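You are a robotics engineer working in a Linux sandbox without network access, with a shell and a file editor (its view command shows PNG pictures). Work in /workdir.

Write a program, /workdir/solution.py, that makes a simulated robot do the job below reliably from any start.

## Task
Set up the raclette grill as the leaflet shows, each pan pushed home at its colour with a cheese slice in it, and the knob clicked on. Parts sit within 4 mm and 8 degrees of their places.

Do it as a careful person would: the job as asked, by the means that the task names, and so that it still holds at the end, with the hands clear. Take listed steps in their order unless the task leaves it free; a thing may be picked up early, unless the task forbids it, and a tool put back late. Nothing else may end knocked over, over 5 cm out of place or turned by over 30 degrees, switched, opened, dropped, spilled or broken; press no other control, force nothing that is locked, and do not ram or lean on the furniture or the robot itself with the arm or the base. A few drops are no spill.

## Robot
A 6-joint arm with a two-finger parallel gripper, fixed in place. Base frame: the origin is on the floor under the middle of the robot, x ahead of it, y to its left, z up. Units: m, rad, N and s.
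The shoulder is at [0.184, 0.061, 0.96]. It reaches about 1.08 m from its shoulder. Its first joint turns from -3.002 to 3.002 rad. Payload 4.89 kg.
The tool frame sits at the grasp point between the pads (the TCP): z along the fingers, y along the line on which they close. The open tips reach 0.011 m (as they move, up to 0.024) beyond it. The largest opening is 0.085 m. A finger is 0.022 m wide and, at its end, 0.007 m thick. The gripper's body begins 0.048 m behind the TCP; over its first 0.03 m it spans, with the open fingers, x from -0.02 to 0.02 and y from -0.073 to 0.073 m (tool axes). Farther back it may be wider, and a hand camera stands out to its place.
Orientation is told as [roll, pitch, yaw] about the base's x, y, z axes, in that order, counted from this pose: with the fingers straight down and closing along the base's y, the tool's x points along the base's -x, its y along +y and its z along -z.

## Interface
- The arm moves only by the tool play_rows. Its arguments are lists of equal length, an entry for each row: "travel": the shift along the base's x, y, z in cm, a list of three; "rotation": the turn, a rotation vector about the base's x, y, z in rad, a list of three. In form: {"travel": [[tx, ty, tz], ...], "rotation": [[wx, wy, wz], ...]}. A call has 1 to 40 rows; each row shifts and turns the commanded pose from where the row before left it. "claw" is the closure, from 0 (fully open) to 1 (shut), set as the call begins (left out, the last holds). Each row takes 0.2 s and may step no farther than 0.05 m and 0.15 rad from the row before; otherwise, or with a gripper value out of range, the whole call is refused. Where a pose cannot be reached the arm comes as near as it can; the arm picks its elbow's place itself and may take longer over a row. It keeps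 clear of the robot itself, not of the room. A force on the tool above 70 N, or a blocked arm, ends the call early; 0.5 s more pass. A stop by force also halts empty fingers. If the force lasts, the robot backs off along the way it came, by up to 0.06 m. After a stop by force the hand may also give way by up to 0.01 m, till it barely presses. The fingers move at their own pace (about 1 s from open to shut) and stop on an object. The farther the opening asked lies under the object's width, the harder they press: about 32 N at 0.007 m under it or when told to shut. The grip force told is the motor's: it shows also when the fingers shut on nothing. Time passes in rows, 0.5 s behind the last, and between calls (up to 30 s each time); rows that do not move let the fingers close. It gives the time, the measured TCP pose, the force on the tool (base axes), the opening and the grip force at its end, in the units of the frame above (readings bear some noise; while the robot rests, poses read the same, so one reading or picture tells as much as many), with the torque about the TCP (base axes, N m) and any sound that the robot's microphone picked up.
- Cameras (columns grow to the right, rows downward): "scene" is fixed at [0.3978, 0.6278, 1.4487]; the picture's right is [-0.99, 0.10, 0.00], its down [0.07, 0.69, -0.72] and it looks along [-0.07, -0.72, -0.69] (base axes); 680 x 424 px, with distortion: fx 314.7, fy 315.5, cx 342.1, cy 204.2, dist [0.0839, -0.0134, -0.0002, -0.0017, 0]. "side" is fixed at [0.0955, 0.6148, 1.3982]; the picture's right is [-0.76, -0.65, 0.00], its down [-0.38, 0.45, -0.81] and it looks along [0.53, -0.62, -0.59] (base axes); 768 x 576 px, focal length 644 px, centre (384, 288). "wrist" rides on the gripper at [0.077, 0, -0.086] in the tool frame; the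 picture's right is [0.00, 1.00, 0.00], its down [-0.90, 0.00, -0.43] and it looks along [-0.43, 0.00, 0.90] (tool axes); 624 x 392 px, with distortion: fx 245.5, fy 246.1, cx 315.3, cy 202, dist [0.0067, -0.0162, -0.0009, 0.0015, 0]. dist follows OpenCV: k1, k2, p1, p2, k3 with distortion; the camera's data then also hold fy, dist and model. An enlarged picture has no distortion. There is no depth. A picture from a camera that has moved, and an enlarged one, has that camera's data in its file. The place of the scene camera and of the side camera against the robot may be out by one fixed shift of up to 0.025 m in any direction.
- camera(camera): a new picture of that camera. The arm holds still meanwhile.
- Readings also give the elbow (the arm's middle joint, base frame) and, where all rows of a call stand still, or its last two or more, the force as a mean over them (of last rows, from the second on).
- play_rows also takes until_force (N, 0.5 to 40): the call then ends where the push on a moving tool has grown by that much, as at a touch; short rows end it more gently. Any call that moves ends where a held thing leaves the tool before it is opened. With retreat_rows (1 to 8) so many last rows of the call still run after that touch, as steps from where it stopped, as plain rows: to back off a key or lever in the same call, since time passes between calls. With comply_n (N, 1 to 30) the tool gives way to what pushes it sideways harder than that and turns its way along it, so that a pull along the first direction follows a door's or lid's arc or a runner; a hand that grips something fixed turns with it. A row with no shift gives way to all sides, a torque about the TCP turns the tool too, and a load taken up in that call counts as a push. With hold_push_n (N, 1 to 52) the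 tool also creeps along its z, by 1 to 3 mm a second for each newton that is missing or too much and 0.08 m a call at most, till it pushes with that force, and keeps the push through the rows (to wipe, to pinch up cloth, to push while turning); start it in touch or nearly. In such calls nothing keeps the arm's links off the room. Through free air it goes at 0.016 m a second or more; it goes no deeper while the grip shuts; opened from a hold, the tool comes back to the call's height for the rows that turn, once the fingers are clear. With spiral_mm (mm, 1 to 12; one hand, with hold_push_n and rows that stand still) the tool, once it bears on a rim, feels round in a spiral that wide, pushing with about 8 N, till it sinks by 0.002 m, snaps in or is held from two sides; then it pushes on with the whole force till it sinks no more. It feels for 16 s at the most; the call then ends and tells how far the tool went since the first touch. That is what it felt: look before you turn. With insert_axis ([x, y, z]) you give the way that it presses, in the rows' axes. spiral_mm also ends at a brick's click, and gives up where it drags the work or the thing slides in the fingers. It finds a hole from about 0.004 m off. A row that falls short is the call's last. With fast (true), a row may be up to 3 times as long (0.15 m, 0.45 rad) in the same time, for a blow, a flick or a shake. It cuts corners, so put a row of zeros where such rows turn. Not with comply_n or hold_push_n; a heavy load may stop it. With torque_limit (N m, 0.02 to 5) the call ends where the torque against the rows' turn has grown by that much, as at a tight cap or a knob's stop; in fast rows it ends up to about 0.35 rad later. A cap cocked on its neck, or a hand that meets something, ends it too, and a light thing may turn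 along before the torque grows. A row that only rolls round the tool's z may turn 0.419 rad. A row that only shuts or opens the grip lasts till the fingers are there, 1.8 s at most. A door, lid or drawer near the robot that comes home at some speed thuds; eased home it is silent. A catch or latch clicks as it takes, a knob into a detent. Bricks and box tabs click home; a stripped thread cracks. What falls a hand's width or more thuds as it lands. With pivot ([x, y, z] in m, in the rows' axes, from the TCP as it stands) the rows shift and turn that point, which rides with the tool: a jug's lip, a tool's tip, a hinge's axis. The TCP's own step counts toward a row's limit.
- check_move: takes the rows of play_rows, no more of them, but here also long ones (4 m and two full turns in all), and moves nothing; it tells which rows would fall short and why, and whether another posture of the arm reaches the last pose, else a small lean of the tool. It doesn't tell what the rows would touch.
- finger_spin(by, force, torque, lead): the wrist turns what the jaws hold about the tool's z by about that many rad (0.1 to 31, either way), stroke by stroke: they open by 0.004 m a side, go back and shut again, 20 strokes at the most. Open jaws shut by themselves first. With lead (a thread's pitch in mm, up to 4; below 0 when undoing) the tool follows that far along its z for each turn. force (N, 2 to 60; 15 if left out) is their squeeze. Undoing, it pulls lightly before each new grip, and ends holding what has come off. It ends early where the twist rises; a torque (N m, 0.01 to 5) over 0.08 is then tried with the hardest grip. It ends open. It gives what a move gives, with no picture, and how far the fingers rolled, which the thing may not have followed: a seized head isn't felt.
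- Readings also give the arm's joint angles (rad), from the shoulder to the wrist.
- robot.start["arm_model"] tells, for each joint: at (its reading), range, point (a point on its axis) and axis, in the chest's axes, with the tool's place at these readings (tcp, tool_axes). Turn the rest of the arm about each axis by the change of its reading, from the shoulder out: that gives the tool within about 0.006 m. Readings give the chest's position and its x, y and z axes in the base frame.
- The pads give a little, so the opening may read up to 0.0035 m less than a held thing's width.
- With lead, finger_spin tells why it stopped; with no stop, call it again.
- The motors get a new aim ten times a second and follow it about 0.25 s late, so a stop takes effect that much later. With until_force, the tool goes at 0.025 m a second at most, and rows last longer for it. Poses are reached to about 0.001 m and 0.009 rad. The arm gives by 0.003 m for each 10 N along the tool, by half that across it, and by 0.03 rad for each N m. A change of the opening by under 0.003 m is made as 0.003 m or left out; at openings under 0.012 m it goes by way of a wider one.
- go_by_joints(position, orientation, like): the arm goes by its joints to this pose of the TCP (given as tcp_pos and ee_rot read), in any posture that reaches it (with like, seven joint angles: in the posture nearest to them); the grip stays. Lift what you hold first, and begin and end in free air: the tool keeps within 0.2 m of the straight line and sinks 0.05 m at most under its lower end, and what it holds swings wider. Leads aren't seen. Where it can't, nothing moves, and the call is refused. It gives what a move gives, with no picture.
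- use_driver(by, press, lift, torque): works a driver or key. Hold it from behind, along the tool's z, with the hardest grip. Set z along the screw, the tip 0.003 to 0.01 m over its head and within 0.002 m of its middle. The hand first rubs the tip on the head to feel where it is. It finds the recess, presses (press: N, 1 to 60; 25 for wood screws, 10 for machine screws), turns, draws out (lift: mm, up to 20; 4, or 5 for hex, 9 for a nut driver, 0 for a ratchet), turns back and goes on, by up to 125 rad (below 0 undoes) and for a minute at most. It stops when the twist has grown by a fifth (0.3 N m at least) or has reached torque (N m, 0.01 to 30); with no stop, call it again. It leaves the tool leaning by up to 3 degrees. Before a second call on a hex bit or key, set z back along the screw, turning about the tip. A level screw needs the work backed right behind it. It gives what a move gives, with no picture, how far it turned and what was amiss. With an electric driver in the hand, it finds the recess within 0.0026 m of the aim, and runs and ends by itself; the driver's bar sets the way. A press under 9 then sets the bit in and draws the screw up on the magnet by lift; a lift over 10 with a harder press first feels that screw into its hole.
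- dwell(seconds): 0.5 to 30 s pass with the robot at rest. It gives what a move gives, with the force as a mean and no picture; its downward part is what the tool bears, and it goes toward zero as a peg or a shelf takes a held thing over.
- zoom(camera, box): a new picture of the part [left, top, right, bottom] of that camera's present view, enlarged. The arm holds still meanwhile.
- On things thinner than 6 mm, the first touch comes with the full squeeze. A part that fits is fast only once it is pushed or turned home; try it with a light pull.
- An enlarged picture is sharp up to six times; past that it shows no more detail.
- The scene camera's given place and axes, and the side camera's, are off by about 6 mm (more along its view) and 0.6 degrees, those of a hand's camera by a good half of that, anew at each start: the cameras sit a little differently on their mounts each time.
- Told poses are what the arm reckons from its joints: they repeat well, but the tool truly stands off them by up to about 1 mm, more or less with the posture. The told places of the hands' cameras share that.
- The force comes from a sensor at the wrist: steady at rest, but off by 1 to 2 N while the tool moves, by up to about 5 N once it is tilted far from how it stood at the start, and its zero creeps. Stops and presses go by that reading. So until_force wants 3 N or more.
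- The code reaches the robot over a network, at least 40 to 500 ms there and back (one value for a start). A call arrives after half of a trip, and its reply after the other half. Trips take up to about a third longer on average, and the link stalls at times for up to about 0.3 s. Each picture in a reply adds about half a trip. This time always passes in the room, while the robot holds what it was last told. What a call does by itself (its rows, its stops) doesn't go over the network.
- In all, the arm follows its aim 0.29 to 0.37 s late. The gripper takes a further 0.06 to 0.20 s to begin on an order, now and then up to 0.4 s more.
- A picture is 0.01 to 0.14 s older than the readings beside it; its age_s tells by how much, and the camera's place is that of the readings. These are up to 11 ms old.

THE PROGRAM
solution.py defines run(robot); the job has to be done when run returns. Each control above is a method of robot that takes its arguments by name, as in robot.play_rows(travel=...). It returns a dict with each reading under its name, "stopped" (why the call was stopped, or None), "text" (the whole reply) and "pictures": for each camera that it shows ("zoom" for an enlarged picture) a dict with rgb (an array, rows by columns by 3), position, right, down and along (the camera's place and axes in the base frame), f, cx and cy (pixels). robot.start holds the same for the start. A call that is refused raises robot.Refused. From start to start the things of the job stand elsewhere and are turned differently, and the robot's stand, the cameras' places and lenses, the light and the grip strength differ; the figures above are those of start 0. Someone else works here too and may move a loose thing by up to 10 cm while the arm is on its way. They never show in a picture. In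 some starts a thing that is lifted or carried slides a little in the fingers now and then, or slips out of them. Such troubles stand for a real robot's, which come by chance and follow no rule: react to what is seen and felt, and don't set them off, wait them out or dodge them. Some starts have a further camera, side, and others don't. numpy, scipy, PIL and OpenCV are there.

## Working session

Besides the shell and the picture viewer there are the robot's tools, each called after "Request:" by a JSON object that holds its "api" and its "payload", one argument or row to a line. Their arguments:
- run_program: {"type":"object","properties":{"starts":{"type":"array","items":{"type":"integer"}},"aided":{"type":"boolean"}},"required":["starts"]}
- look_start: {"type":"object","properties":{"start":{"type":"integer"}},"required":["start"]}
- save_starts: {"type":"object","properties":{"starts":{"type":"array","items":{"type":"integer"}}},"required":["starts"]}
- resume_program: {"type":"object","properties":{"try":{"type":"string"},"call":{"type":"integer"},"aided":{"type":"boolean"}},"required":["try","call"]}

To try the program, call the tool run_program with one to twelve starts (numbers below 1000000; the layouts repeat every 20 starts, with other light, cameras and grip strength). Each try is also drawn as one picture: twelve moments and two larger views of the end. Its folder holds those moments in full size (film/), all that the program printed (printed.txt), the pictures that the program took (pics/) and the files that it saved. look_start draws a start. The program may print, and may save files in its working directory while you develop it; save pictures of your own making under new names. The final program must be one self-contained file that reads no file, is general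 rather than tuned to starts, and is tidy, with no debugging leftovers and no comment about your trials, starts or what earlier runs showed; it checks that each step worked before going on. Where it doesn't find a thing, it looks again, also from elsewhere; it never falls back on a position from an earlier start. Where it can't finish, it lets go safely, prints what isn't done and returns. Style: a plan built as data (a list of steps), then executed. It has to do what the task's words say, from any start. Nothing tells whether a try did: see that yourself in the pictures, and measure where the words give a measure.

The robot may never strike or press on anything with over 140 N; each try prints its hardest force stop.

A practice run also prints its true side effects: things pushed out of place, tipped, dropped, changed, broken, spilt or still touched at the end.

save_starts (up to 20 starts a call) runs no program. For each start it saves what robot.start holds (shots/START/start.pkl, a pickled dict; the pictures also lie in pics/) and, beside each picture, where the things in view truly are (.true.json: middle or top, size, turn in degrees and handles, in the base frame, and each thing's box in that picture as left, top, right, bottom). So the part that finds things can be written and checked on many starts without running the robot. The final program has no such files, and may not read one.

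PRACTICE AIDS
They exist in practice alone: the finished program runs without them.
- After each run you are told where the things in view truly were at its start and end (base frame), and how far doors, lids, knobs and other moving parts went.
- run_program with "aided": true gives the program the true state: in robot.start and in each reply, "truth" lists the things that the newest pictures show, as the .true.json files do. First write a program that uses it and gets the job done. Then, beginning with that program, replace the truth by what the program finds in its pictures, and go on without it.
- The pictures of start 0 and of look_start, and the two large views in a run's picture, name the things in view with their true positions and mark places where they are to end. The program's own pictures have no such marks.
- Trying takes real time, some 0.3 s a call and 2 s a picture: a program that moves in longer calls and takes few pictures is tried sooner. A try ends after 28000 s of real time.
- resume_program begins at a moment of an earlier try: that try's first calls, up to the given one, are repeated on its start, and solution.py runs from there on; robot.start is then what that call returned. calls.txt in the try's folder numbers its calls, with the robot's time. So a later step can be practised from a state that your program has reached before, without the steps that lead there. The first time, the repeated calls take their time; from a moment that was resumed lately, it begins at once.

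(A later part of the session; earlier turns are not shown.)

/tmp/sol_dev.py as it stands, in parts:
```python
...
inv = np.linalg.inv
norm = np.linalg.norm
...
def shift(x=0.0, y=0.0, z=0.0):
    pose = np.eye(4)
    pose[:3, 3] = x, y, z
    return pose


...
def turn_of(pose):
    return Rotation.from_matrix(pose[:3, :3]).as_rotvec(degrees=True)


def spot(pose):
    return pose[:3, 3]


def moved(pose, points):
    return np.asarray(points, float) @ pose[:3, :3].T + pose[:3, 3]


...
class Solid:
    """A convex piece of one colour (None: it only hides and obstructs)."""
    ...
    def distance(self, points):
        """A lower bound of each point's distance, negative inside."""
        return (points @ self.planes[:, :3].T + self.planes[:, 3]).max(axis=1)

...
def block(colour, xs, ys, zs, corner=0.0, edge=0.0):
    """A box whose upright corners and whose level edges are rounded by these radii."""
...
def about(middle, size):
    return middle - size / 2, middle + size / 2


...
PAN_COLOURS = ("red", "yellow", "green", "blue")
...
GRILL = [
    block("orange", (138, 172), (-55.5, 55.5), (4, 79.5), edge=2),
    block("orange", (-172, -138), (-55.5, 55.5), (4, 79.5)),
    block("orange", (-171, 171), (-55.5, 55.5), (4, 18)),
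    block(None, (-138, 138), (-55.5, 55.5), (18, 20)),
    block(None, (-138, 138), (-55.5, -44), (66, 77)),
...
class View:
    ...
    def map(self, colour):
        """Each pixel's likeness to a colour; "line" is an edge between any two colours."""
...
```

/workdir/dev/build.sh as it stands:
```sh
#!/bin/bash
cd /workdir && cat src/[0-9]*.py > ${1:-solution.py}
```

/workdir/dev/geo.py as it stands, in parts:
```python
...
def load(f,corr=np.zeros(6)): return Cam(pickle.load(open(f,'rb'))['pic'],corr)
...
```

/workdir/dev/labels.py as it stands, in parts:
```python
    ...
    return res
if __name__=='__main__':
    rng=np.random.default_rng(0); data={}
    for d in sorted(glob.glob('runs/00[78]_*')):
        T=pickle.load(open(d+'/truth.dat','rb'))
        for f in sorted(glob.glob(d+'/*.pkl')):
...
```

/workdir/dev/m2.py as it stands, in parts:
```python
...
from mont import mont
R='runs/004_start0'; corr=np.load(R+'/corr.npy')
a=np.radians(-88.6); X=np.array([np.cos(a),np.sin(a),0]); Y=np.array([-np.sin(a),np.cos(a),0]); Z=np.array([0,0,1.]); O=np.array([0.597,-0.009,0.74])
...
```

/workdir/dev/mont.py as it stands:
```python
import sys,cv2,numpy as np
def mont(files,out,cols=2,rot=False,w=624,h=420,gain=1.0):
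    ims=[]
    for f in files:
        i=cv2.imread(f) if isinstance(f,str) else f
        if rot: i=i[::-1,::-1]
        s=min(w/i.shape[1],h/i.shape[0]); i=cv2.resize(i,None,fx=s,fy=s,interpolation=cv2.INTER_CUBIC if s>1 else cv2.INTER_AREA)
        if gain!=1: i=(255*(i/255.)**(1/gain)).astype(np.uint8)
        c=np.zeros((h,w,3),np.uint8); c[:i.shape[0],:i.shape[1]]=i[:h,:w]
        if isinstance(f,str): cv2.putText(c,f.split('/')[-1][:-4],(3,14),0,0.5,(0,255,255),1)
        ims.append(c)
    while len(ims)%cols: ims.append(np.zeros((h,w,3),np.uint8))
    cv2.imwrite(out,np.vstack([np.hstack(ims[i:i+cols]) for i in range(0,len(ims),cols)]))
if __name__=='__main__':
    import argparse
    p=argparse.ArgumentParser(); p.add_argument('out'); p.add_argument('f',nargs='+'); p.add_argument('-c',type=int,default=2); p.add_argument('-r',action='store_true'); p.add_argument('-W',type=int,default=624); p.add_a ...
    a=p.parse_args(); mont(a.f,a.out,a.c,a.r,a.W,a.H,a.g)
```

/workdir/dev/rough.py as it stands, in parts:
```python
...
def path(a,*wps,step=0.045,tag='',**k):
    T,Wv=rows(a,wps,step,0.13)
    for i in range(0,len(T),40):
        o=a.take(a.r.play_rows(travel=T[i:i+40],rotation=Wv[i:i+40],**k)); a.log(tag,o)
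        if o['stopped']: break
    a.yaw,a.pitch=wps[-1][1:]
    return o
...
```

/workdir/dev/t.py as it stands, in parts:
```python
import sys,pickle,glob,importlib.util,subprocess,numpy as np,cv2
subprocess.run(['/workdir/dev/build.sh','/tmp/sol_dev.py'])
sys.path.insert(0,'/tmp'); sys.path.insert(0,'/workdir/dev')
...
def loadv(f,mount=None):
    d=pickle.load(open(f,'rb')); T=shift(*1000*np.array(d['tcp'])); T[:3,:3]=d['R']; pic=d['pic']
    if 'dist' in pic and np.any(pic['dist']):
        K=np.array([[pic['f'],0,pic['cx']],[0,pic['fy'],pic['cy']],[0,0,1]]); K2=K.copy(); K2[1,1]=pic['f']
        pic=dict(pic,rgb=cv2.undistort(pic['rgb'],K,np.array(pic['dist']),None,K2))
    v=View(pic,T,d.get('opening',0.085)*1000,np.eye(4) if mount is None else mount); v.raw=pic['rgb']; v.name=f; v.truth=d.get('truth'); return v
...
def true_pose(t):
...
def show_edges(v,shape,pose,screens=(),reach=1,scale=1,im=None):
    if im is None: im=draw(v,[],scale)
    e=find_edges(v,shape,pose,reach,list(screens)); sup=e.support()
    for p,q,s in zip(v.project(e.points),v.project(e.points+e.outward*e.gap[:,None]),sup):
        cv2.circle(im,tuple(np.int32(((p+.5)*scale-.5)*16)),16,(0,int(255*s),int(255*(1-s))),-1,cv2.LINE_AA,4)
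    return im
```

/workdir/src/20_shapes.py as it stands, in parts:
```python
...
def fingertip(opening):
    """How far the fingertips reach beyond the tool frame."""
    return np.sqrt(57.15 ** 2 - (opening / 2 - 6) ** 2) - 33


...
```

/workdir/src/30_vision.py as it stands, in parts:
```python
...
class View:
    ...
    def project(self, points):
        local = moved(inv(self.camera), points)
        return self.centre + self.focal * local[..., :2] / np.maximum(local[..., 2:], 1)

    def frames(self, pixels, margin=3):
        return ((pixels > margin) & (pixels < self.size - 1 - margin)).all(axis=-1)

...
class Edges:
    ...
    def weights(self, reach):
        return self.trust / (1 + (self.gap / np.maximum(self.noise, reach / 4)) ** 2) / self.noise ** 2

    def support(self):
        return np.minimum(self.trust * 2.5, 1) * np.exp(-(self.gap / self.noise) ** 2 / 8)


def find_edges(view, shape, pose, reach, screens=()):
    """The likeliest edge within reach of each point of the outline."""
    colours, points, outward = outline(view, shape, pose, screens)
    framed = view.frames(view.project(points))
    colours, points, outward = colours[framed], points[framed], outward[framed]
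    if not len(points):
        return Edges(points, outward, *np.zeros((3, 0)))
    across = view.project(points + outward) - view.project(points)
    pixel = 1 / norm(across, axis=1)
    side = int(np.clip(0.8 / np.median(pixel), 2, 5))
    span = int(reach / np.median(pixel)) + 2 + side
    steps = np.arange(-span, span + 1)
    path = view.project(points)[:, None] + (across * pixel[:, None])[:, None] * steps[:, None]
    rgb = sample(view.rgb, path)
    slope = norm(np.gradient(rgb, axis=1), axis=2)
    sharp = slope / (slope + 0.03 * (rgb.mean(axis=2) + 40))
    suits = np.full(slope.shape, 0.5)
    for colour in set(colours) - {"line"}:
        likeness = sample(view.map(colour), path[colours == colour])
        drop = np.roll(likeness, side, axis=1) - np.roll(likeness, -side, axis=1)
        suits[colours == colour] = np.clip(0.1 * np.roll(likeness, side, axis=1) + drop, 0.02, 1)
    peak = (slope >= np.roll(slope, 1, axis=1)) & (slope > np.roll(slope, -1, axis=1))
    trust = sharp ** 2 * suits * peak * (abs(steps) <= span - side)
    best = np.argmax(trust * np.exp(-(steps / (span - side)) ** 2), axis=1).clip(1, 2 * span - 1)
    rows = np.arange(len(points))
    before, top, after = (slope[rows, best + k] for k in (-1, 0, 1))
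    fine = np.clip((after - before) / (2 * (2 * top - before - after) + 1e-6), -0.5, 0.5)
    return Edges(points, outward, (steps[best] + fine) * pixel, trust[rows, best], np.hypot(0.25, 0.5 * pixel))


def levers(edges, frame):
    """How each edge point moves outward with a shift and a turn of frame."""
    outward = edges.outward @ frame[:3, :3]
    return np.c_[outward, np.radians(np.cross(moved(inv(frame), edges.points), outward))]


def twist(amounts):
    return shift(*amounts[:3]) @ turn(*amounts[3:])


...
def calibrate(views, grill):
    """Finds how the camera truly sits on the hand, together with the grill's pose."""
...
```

View /workdir/v/a.png

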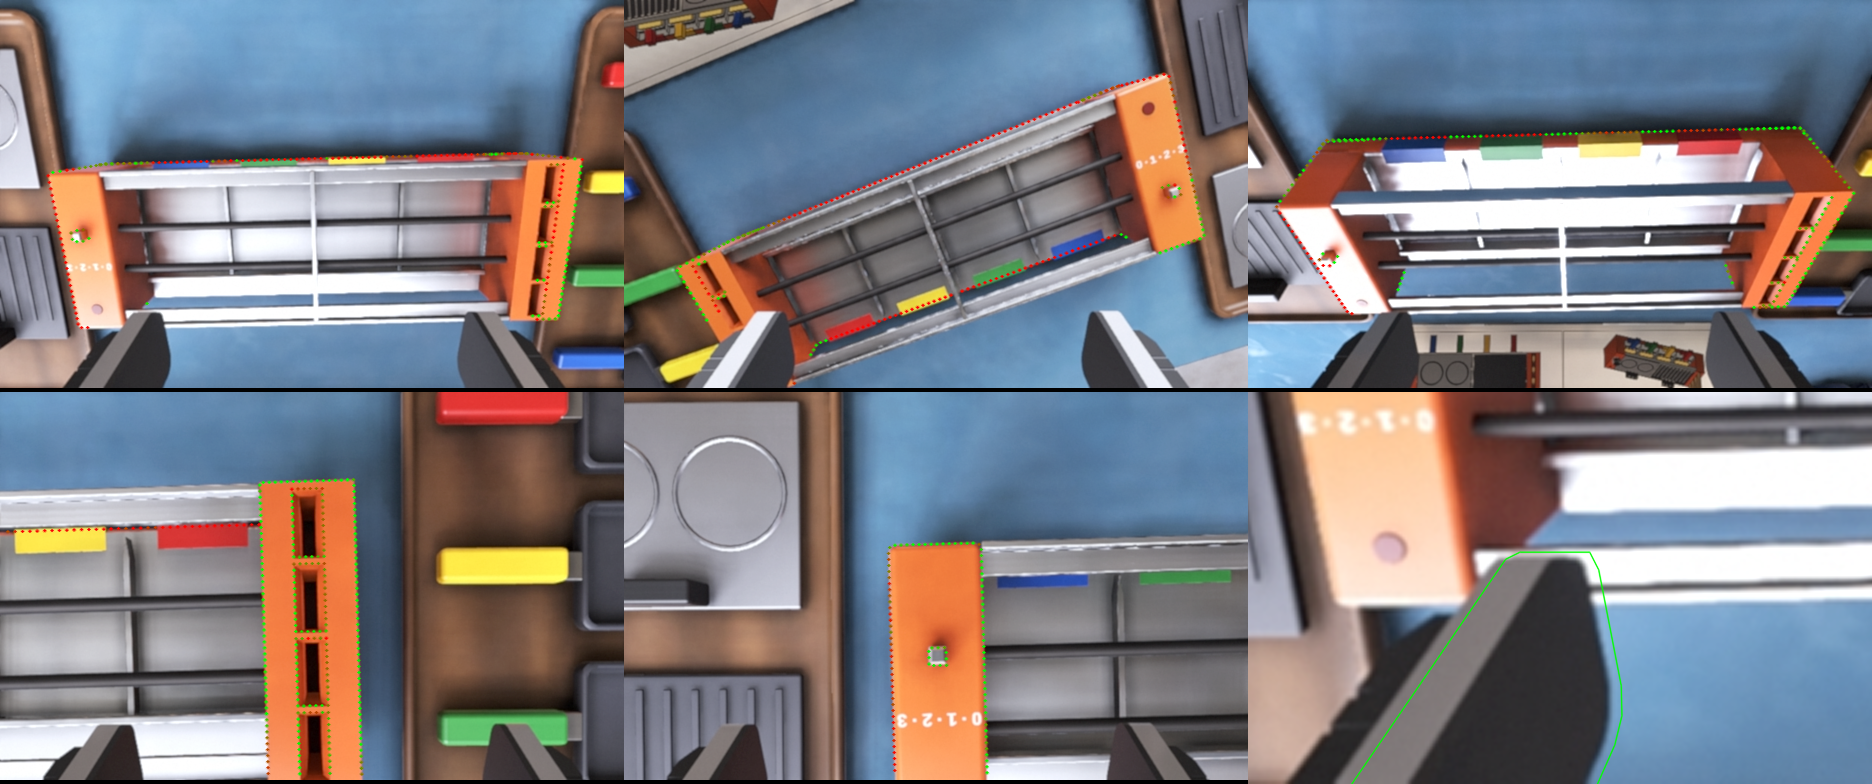

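```bash
cd /workdir && cat > dev/dims.py <<'EOF'
from t import *
import scipy.sparse as sp
D=dict(kx0=138,kx1=172,ky=55.5,kt=79.5,ke=2,sx0=138,sx1=172,sy=55.5,st=79.5,sw=10,sl=24.5,sx=155,sp=27,shx=155,shy=-14.5,shs=6,sht=88,by=55.5,bz=4,
 hy0=-67,hy1=-7,hw=16,hz0=6,hz1=18,he=2,wy0=4,wy1=67,ww=63,wh=12,wc=6,we=1,
 px=134,py=104,pt=5,gw=44,gt=12,gy=45,gz=28,ge=1.5,rw=3,ry0=-44,ry1=30,rt=7,rp=14,cd=56,cx=32,cy=-6,
 nr=13.3,nh=20,ne=1.5,lw=50,lt=8,le=1,aw=12,at=7,az=55,ah=112,ae=1.5,bw=20,bt=4,bh=50,fw=11,ft=6.5,fc=4,fz=0,fy=0)
try: D.update(pickle.load(open('dev/dims.dat','rb')))
except Exception: pass
def shape(k,D,op=0):
    g=type('o',(),D)
    if k=='grill': return [block('orange',(g.kx0,g.kx1),(-g.ky,g.ky),(g.bz,g.kt),edge=g.ke),block('orange',(-g.sx1,-g.sx0),(-g.sy,g.sy),(g.bz,g.st)),block('orange',(-171,171),(-g.by,g.by),(g.bz,18))]+GRILL[3:10]+[block('line',about(g.shx,g.shs),about(g.shy,g.shs),(g.kt,g.sht))]+[block('line',about(-g.sx,g.sw),about(i*g.sp,g.sl),(g.st,g.st+.1)) for i in (-1.5,-.5,.5,1.5)]
    if k in PAN_COLOURS: return [block(k,about(0,g.hw),(g.hy0,g.hy1),(g.hz0,g.hz1),edge=g.he),block('grey',about(0,g.ww),(g.wy0,g.wy1),(0,g.wh),corner=g.wc,edge=g.we),block(None,(-6.5,6.5),(-7,4),(8,12))]
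    P=lambda:[block('grey',about(0,g.px),about(0,g.py),(0,g.pt)),block('black',about(0,g.gw),about(g.gy,g.gt),(g.pt,g.gz),edge=g.ge)]
    if k=='ribbed': return P()+[block('line',about(i*g.rp,g.rw),(g.ry0,g.ry1),(g.pt,g.rt)) for i in range(-4,5)]
    if k=='pancake': return P()+[block('line',about(i*g.cx,g.cd),about(g.cy,g.cd),(g.pt,g.pt+1),corner=g.cd/2) for i in (-1,1)]
    if k=='knob': return [block('grey',(-g.nr,g.nr),(-g.nr,g.nr),(0,g.nh),corner=g.nr,edge=g.ne)]
    if k=='slice': return [block('cheese',about(0,g.lw),about(0,g.lw),about(4,g.lt),edge=g.le)]
    if k=='scraper': return [block('wood',about(0,g.aw),about(0,g.at),(g.az,g.ah),edge=g.ae),block('wood',about(0,g.bw),about(0,g.bt),(0,g.bh)),block(None,(-14,14),(-9,9),(0,24)),block(None,(-10,10),(-3.6,3.6),(g.bh-1,g.az+3))]
    if k=='pads':
        tip=fingertip(op)+g.fz
        return [Solid('line',block('line',(-g.fw,g.fw),(tip-37.5,tip),about(s*(op/2+g.fy+g.ft/2),g.ft),corner=g.fc).points[:,[0,2,1]]) for s in (-1,1)]
own=dict(grill='kx0 kx1 ky kt ke sx0 sx1 sy st sw sl sx sp shx shy shs sht by bz',ribbed='px py pt gw gt gy gz ge rw ry0 ry1 rt rp',pancake='px py pt gw gt gy gz ge cd cx cy',knob='nr nh ne',slice='lw lt le',scraper='aw at ah ae bw bt',pads='fw ft fc fz fy',**{c:'hy0 hy1 hw hz0 hz1 he wy0 wy1 ww wh wc we' for c in PAN_COLOURS})
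FIX='px py lw lt ah nh gz hz1 sht hy0 wy1 kx1 sx1'.split()
runs=[]
for d in ['runs/004_start0']+sorted(glob.glob('runs/00[78]_*')):
    T=pickle.load(open('runs/009_start0/survey.pkl','rb'))['truth'] if '004' in d else pickle.load(open(d+'/truth.dat','rb'))
    fs=[f for f in sorted(glob.glob(d+'/*.pkl')) if 'dist' not in pickle.load(open(f,'rb'))['pic'] or not np.any(pickle.load(open(f,'rb'))['pic']['dist'])]
    V=[loadv(f) for f in fs if not f.split('/')[-1].startswith(('hs','hand'))]
    parts=[[true_pose(t)[0],true_pose(t)[2]] for t in T]
    runs.append(dict(d=d,V=V,parts=parts,p0=[p[1].copy() for p in parts],M=np.eye(4)))
try: st=pickle.load(open('dev/dims_state.dat','rb'))
except Exception: st=None
for i,r in enumerate(runs):
    if st: r['M'],r['parts']=st[r['d']]
    else: r['M'],r['parts'][0][1]=calibrate([v for v in r['V'] if v.name.split('/')[-1].startswith(('g','fing'))],r['parts'][0][1])
names=list(D); D0=dict(D)
if __name__=='__main__':
  for reach in map(float,sys.argv[1:]):
    n=len(names)+sum(6+6*len(r['parts']) for r in runs); N=np.zeros((n,n)); b=np.zeros(n); cache={}
    for j,k in enumerate(names): N[j,j]+=1e4 if k in FIX else 1
    def get(k,op=0):
        if (k,op) not in cache: cache[k,op]=(shape(k,D,op),{q:shape(k,{**D,q:D[q]+0.2},op) for q in own[k].split()})
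        return cache[k,op]
    o=len(names); stat={}
    for r in runs:
        r['o']=o; N[o:o+6,o:o+6]+=np.diag(1/np.array([3,3,3,.5,.5,.5])**2)
        for i,(k,P) in enumerate(r['parts']):
            q=o+6+6*i; w=1/np.array([.6,.6,.1]+([2,2,1] if k=='scraper' else [.3,.3,1] if k=='slice' else [.03,.03,1]))**2; N[q:q+6,q:q+6]+=np.diag(w)
            b[q:q+6]-=w*np.r_[spot(P)-spot(r['p0'][i]),turn_of(P@inv(r['p0'][i]))]
        for v in r['V']:
            v.mount=r['M']
            for i,(k,P) in enumerate(r['parts']+[['pads',v.tool]]):
                if k=='pads' and v.opening<80: continue
                L=moved(inv(v.camera),spot(P))
                if k not in('grill','pads') and (L[2]<20 or not v.frames(v.project(spot(P)),-40)): continue
                sh,var=get(k,round(v.opening) if k=='pads' else 0)
                if k=='pads': sh=shape(k,D,v.opening); var={q:shape(k,{**D,q:D[q]+0.2},v.opening) for q in own[k].split()}
                scr=[] if k=='pads' else [v.hand]+[(get(k2)[0],P2) for j,(k2,P2) in enumerate(r['parts']) if j!=i and norm(spot(P2)-spot(P))<150]
                if k=='slice': scr.append(([block(None,(-11,11),(-21,21),(746,758.5))],shift(*moved(P,[0,0,4])[:2])))
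                e=find_edges(v,sh,P,reach,scr)
                if len(e.gap)<5: continue
                loc=moved(inv(P),e.points); nl=e.outward@P[:3,:3]
                ow=np.argmin([abs(s.distance(loc))+(0 if s.colour else 9) for s in sh],0)
                sup=lambda S_:np.array([(s.points@nl.T).max(0) for s in S_])[ow,np.arange(len(ow))]
                s0=sup(sh); J=[(sup(var[q])-s0)/0.2 for q in var]; idx=[names.index(q) for q in var]+list(range(o,o+6)); J=np.c_[np.array(J).T,-levers(e,v.camera)]
                if k!='pads': J=np.c_[J,levers(e,shift(*spot(P)))]; idx+=list(range(o+6+6*i,o+12+6*i))
                w=e.weights(reach)*0.1; N[np.ix_(idx,idx)]+=(J.T*w)@J; b[idx]+=(J.T*w)@e.gap
                stat.setdefault('pan' if k in PAN_COLOURS else k,[]).append(e.support().mean())
        o+=6+6*len(r['parts'])
    x=np.linalg.solve(N,b)
    for j,k in enumerate(names): D[k]+=x[j]
    for k in D:
        if k in('ke','he','we','ge','ne','le','ae'): D[k]=min(max(D[k],0.25),3.4)
    for r in runs:
        o=r['o']; r['M']=r['M']@twist(x[o:o+6])
        for i,p in enumerate(r['parts']): c=shift(*spot(p[1])); p[1]=c@twist(x[o+6+6*i:o+12+6*i])@inv(c)@p[1]
    print(reach,{k:round(float(np.mean(s)),2) for k,s in stat.items()})
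  print(' '.join(f'{k}={v:.2f}' for k,v in D.items()))
  for r in runs: print(r['d'],spot(r['M']),turn_of(r['M']),spot(r['parts'][0][1])-spot(r['p0'][0]))
  pickle.dump(D,open('dev/dims.dat','wb')); pickle.dump({r['d']:(r['M'],r['parts']) for r in runs},open('dev/dims_state.dat','wb'))
EOF
time python3 dev/dims.py 3 2.5 2 1.5 1 1 1
```

```text
3.0 {'grill': 0.59, 'pan': 0.45, 'ribbed': 0.39, 'pancake': 0.48, 'pads': 0.68, 'knob': 0.36, 'slice': 0.56, 'scraper': 0.35}
2.5 {'grill': 0.64, 'pan': 0.65, 'ribbed': 0.54, 'pancake': 0.58, 'pads': 0.69, 'knob': 0.42, 'slice': 0.7, 'scraper': 0.59}
2.0 {'grill': 0.67, 'pan': 0.7, 'ribbed': 0.59, 'pancake': 0.62, 'pads': 0.73, 'knob': 0.44, 'slice': 0.75, 'scraper': 0.62}
1.5 {'grill': 0.69, 'pan': 0.72, 'ribbed': 0.59, 'pancake': 0.64, 'pads': 0.78, 'knob': 0.45, 'slice': 0.77, 'scraper': 0.62}
1.0 {'grill': 0.68, 'pan': 0.73, 'ribbed': 0.62, 'pancake': 0.66, 'pads': 0.79, 'knob': 0.47, 'slice': 0.77, 'scraper': 0.62}
1.0 {'grill': 0.68, 'pan': 0.73, 'ribbed': 0.62, 'pancake': 0.66, 'pads': 0.8, 'knob': 0.46, 'slice': 0.77, 'scraper': 0.62}
1.0 {'grill': 0.68, 'pan': 0.73, 'ribbed': 0.62, 'pancake': 0.67, 'pads': 0.81, 'knob': 0.46, 'slice': 0.77, 'scraper': 0.62}
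kx0=137.96 kx1=172.00 ky=55.79 kt=78.15 ke=1.81 sx0=138.14 sx1=172.00 sy=55.95 st=78.87 sw=10.40 sl=24.23 sx=154.97 sp=26.96 shx=154.69 shy=-15.10 shs=5.71 sht=88.00 by=55.81 bz=4.07 hy0=-67.00 hy1=-6.22 hw=16.15 hz0=4.83 hz1=18.00 he=2.80 wy0=3.41 wy1=66.98 ww=63.42 wh=12.03 wc=5.93 we=2.87 px=133.98 py=103.99 pt=3.50 gw=43.28 gt=10.56 gy=44.76 gz=28.00 ge=1.34 rw=2.18 ry0=-45.53 ry1=31.55 rt=3.27 rp=13.92 cd=55.28 cx=32.24 cy=-6.27 nr=13.55 nh=20.00 ne=2.33 lw=50.00 lt=8.00 le=1.58 aw=12.02 at=7.37 az=55.00 ah=112.00 ae=2.19 bw=20.44 bt=4.68 bh=50.00 fw=10.62 ft=7.20 fc=3.15 fz=0.49 fy=0.08
runs/004_start0 [0.64 1.13 2.45] [-0.43 -0.12  0.2 ] [-0.65 -0.3  -0.01]
runs/007_start12 [-3.85 -2.88 -3.72] [-0.07  0.05 -0.31] [ 0.26 -0.19 -0.01]
runs/007_start3 [ 2.32 -2.01  3.17] [-0.02  0.15  0.04] [-0.44 -0.51  0.  ]
runs/007_start4 [-1.16 -1.47  0.69] [-0.14  0.13  0.05] [-0.46  1.04 -0.03]
runs/007_start7 [-1.76  1.76 -2.85] [-0.22 -0.1   0.23] [-0.1  -0.32 -0.01]
runs/008_start10 [ 2.87 -1.94 -2.69] [-0.25  0.14  0.05] [-0.21 -0.66  0.01]
runs/008_start15 [-1.88 -1.21 -6.  ] [0.01 0.17 0.62] [-0.94 -0.15  0.01]
runs/008_start18 [-1.74 -1.27 -0.38] [-0.27  0.15  0.21] [0.24 0.11 0.03]
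runs/008_start5 [-1.38 -1.92 -0.72] [-0.08 -0.14 -0.26] [-0.19 -0.36  0.01]
real	0m54.596s
user	0m52.281s
sys	0m2.022s
```

```bash
cd /workdir && cat > /tmp/a.py <<'EOF'
import sys; sys.path.insert(0,'/workdir/dev')
from dims import *
ims=[]
def rect(v,P,ur,vr,res,ax):
    u=np.arange(*ur,res); w=np.arange(*vr,res); Q=np.zeros((len(w),len(u),3)); Q[...,ax[0]]=u[None]; Q[...,ax[1]]=w[::-1,None]
    m=np.float32(v.project(moved(P,Q))); im=cv2.remap(np.ascontiguousarray(v.raw[:,:,::-1]),m[...,0],m[...,1],cv2.INTER_CUBIC)
    for z in range(int(vr[0]//10*10+10),int(vr[1]),10): y=int((vr[1]-z)/res); im[y,::4]=(0,255,0); cv2.putText(im,str(z),(0,y),0,.35,(0,255,0))
    for x in (-10,-6,6,10): im[::4,int((x-ur[0])/res)]=(0,255,0)
    return im
R={r['d']:r for r in runs}; sc=[]
for d,n in (('runs/004_start0','scrb_z0'),('runs/007_start4','tr'),('runs/007_start4','scraper'),('runs/008_start15','scraper')):
    r=R[d]; v=[v for v in r['V'] if v.name.endswith('/'+n+'.pkl')][0]; v.mount=r['M']
    P=min([p for k,p in r['parts'] if k=='scraper'],key=lambda p:p[0,3]*(1 if n!='tr' else -1)); sc.append(rect(v,P@shift(y=-3 if n!='scraper' else 3),(-22,22),(0,118),0.3,(0,2)))
ims.append(np.hstack(sc))
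for d,n,k in (('runs/007_start3','ribbed','ribbed'),('runs/008_start10','pancake','pancake'),('runs/008_start15','knob','knob'),('runs/008_start18','yellow','yellow'),('runs/007_start7','fing','pads')):
    r=R[d]; v=[v for v in r['V'] if v.name.endswith('/'+n+'.pkl')][0]; v.mount=r['M']
    P=v.tool if k=='pads' else [p for kk,p in r['parts'] if kk==k][0]; ims.append(show_edges(v,shape(k,D,v.opening),P,[] if k=='pads' else [v.hand]))
mont(ims,'v/a.png',3,w=624,h=392)
EOF
python3 /tmp/a.py
```

```text
(no output)
```

View /workdir/v/a.png

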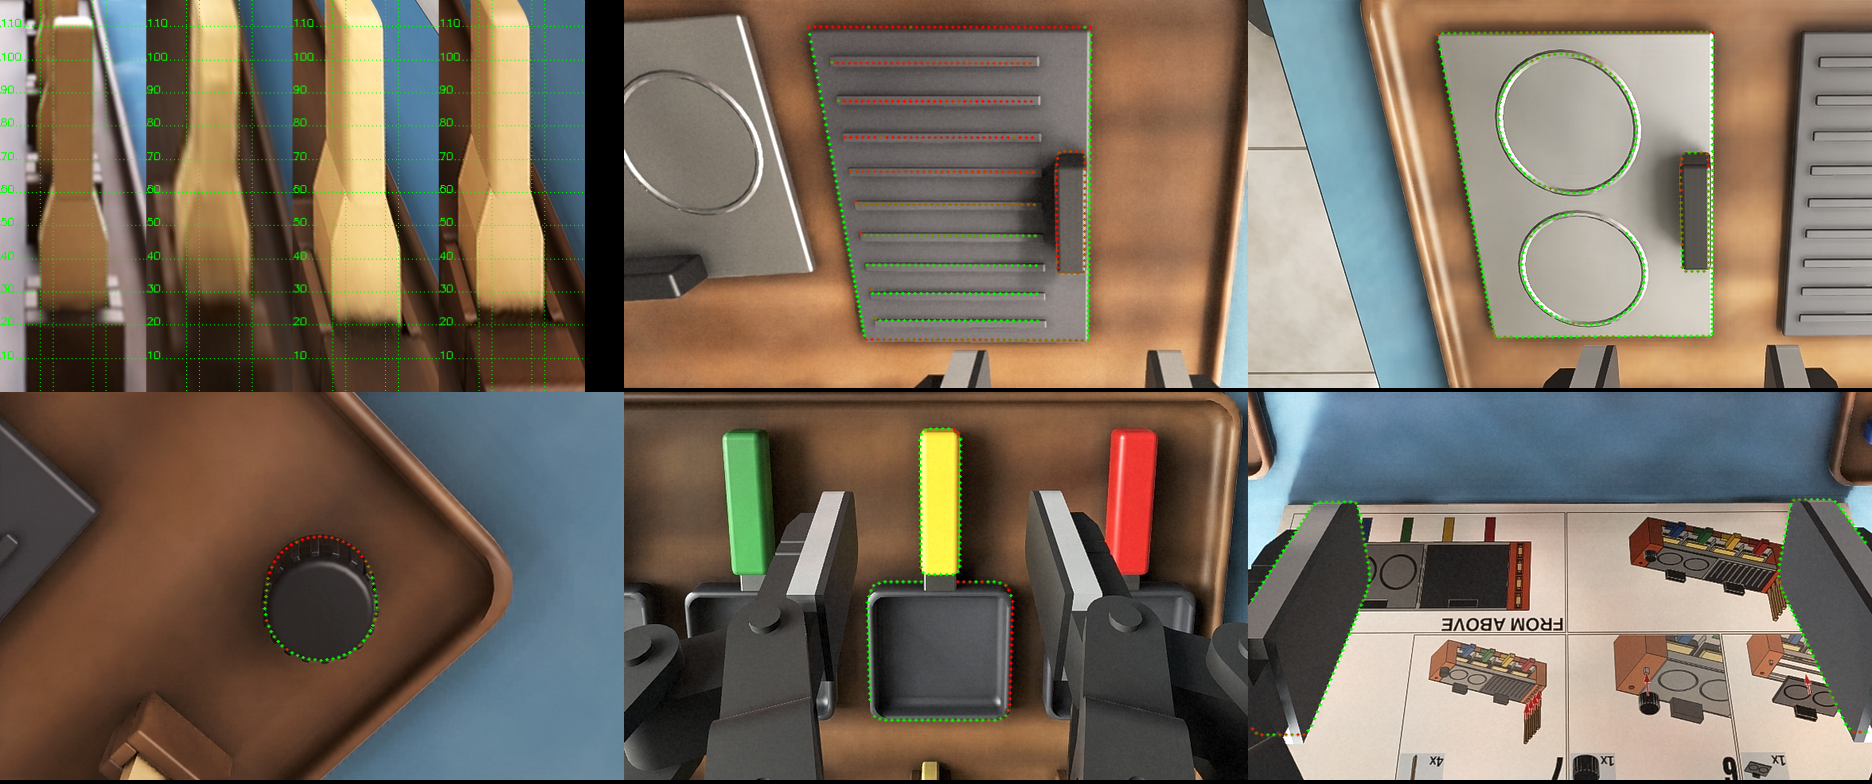

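```bash
cd /workdir && python3 - <<'EOF'
s=open('src/30_vision.py').read()
s=s.replace('''    slope = norm(np.gradient(rgb, axis=1), axis=2)
    sharp = slope / (slope + 0.03 * (rgb.mean(axis=2) + 40))
''','''    light = rgb.mean(axis=2, keepdims=True)
    tint = (rgb - light) / (light + 15)
    level = cv2.blur(light, (2 * side + 1, 1)) + 25
    slope = np.hypot(np.gradient(light[..., 0], axis=1) / level, 1.5 * norm(np.gradient(tint, axis=1), axis=2))
    sharp = slope / (slope + 0.018)
''')
open('src/30_vision.py','w').write(s)
s=open('dev/dims.py').read()
s=s.replace("FIX='px","D.update(pt=5,rt=max(D['rt'],6),kt=79,st=79,bh=46,az=58)\nFIX='pt kt st px")
open('dev/dims.py','w').write(s)
EOF
python3 dev/dims.py 2.5 2 1.5 1 1 1 && python3 /tmp/a.py
```

```text
2.5 {'grill': 0.62, 'pan': 0.75, 'ribbed': 0.49, 'pancake': 0.65, 'pads': 0.83, 'knob': 0.47, 'slice': 0.78, 'scraper': 0.63}
2.0 {'grill': 0.64, 'pan': 0.79, 'ribbed': 0.55, 'pancake': 0.67, 'pads': 0.84, 'knob': 0.49, 'slice': 0.8, 'scraper': 0.64}
1.5 {'grill': 0.65, 'pan': 0.79, 'ribbed': 0.57, 'pancake': 0.68, 'pads': 0.84, 'knob': 0.5, 'slice': 0.81, 'scraper': 0.63}
1.0 {'grill': 0.66, 'pan': 0.79, 'ribbed': 0.6, 'pancake': 0.69, 'pads': 0.84, 'knob': 0.51, 'slice': 0.81, 'scraper': 0.63}
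1.0 {'grill': 0.65, 'pan': 0.79, 'ribbed': 0.61, 'pancake': 0.69, 'pads': 0.84, 'knob': 0.51, 'slice': 0.81, 'scraper': 0.63}
1.0 {'grill': 0.66, 'pan': 0.79, 'ribbed': 0.61, 'pancake': 0.68, 'pads': 0.84, 'knob': 0.51, 'slice': 0.81, 'scraper': 0.63}
kx0=138.48 kx1=172.00 ky=55.71 kt=79.00 ke=0.75 sx0=137.68 sx1=172.00 sy=56.38 st=79.01 sw=10.48 sl=23.91 sx=154.72 sp=26.99 shx=155.03 shy=-14.70 shs=5.59 sht=88.00 by=56.13 bz=4.19 hy0=-66.99 hy1=-5.95 hw=16.73 hz0=5.64 hz1=18.01 he=2.47 wy0=3.31 wy1=66.97 ww=63.86 wh=13.20 wc=5.92 we=3.40 px=133.94 py=103.97 pt=4.97 gw=42.58 gt=9.98 gy=44.45 gz=28.00 ge=0.28 rw=2.61 ry0=-45.54 ry1=32.28 rt=4.29 rp=13.92 cd=55.10 cx=32.08 cy=-6.29 nr=13.55 nh=20.00 ne=1.84 lw=49.99 lt=8.00 le=1.22 aw=12.16 at=7.43 az=58.00 ah=112.00 ae=2.22 bw=20.54 bt=4.96 bh=46.00 fw=10.61 ft=7.25 fc=3.02 fz=0.07 fy=0.14
runs/004_start0 [0.7  1.12 2.01] [-0.44 -0.13  0.2 ] [-0.71 -0.   -0.  ]
runs/007_start12 [-3.5  -2.83 -4.48] [-0.08 -0.04 -0.32] [ 0.16 -0.    0.02]
runs/007_start3 [ 2.47 -1.94  2.76] [-0.02  0.1   0.04] [-0.57 -0.29  0.01]
runs/007_start4 [-1.16 -1.39  0.33] [-0.15  0.14  0.03] [-0.46  1.33  0.01]
runs/007_start7 [-1.85  1.9  -3.11] [-0.24 -0.07  0.21] [ 0.07 -0.09 -0.01]
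runs/008_start10 [ 3.   -1.86 -3.2 ] [-0.27  0.1   0.05] [-0.3  -0.43  0.01]
runs/008_start15 [-1.85 -1.13 -6.25] [-0.01  0.17  0.6 ] [-0.95  0.08  0.05]
runs/008_start18 [-1.72 -1.25 -0.84] [-0.31  0.15  0.2 ] [0.19 0.57 0.04]
runs/008_start5 [-1.45 -1.9  -1.01] [-0.12 -0.12 -0.27] [-0.18 -0.1   0.  ]
```

View /workdir/v/a.png

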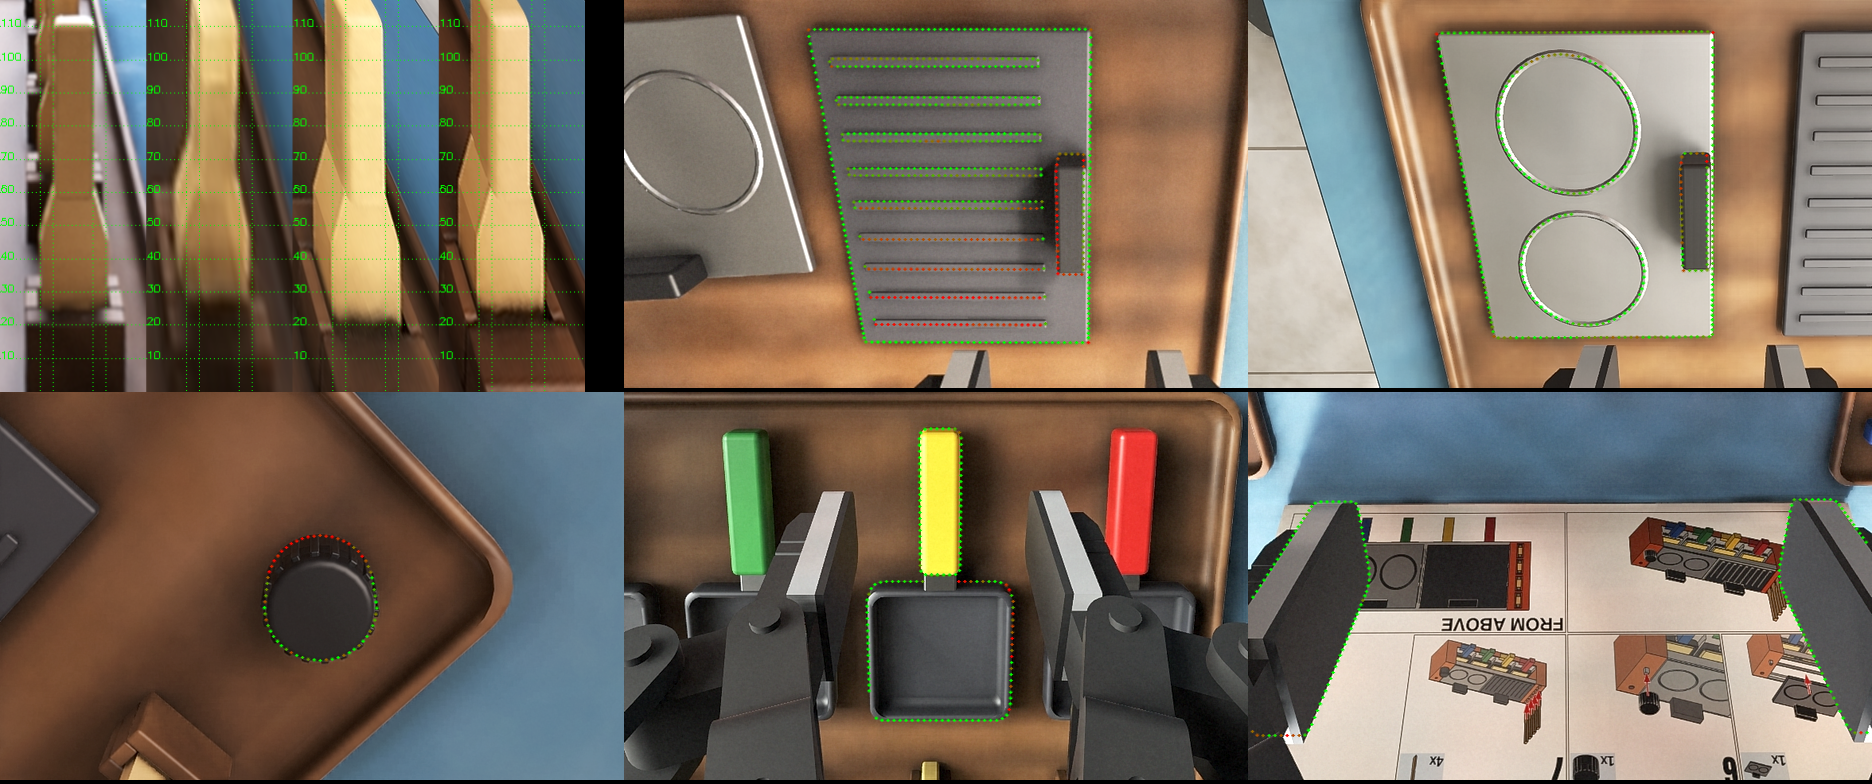

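```bash
cd /workdir && python3 - <<'EOF'
s=open('src/30_vision.py').read()
a=s.index("    light = rgb.mean(axis=2, keepdims=True)"); b=s.index("    sharp = slope / (slope + 0.018)")
s=s[:a]+'''    around, change = cv2.blur(rgb, (2 * side + 3, 1)) + 15, np.gradient(rgb, axis=1)
    level = around.mean(axis=2)
    shading = change.mean(axis=2) / level
    slope = np.hypot(shading, 1.5 * norm(change - around * shading[..., None], axis=2) / level)
'''+s[b:]
open('src/30_vision.py','w').write(s)
s=open('dev/dims.py').read()
s=s.replace("D.update(pt=5,rt=max(D['rt'],6),kt=79,st=79,bh=46,az=58)\nFIX='pt kt st px","D.update(kt=79,st=79,bh=46,az=58,gw=44,gt=12,gy=45,ge=2)\nFIX='gw gt gy ge kt st px")
s=s.replace("(g.pt,g.rt))","(g.rt-1.2,g.rt))")
open('dev/dims.py','w').write(s)
import pickle; D=pickle.load(open('dev/dims.dat','rb')); D.update(rt=5.5,pt=4.2); pickle.dump(D,open('dev/dims.dat','wb'))
EOF
python3 dev/dims.py 1.5 1.5 1 1 1 1 1| tail -11
```

```text
1.0 {'grill': 0.69, 'pan': 0.8, 'ribbed': 0.65, 'pancake': 0.7, 'pads': 0.85, 'knob': 0.49, 'slice': 0.8, 'scraper': 0.64}
kx0=138.21 kx1=171.99 ky=55.84 kt=79.00 ke=2.00 sx0=138.09 sx1=172.00 sy=56.20 st=79.00 sw=10.24 sl=24.07 sx=154.91 sp=26.94 shx=154.78 shy=-14.79 shs=5.46 sht=88.00 by=55.86 bz=3.73 hy0=-66.99 hy1=-6.00 hw=16.50 hz0=4.99 hz1=18.01 he=2.83 wy0=3.42 wy1=66.95 ww=63.65 wh=12.39 wc=5.86 we=3.18 px=133.91 py=103.96 pt=4.11 gw=44.00 gt=11.99 gy=45.00 gz=27.99 ge=2.01 rw=3.52 ry0=-46.10 ry1=33.00 rt=3.04 rp=13.90 cd=55.16 cx=32.12 cy=-6.27 nr=13.56 nh=20.00 ne=2.05 lw=49.99 lt=8.00 le=1.45 aw=12.11 at=7.39 az=58.00 ah=112.00 ae=2.21 bw=20.54 bt=4.93 bh=46.00 fw=10.59 ft=7.26 fc=2.97 fz=0.38 fy=0.10
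runs/004_start0 [0.68 1.06 2.31] [-0.43 -0.11  0.2 ] [-0.74 -0.09  0.  ]
runs/007_start12 [-3.58 -3.   -4.06] [-0.08 -0.02 -0.31] [ 0.22 -0.26 -0.  ]
runs/007_start3 [ 2.44 -2.01  3.15] [-0.01  0.11  0.05] [-0.54 -0.47  0.  ]
runs/007_start4 [-1.14 -1.52  0.67] [-0.15  0.13  0.05] [-0.44  1.15 -0.02]
runs/007_start7 [-1.88  1.8  -2.75] [-0.23 -0.07  0.23] [ 0.06 -0.26 -0.01]
runs/008_start10 [ 2.9  -1.97 -2.76] [-0.27  0.13  0.06] [-0.23 -0.59 -0.  ]
runs/008_start15 [-1.88 -1.21 -5.87] [-0.01  0.17  0.61] [-0.91 -0.04  0.02]
runs/008_start18 [-1.76 -1.36 -0.42] [-0.31  0.16  0.21] [0.24 0.33 0.03]
runs/008_start5 [-1.43 -2.01 -0.66] [-0.11 -0.13 -0.25] [-0.14 -0.25 -0.  ]
```

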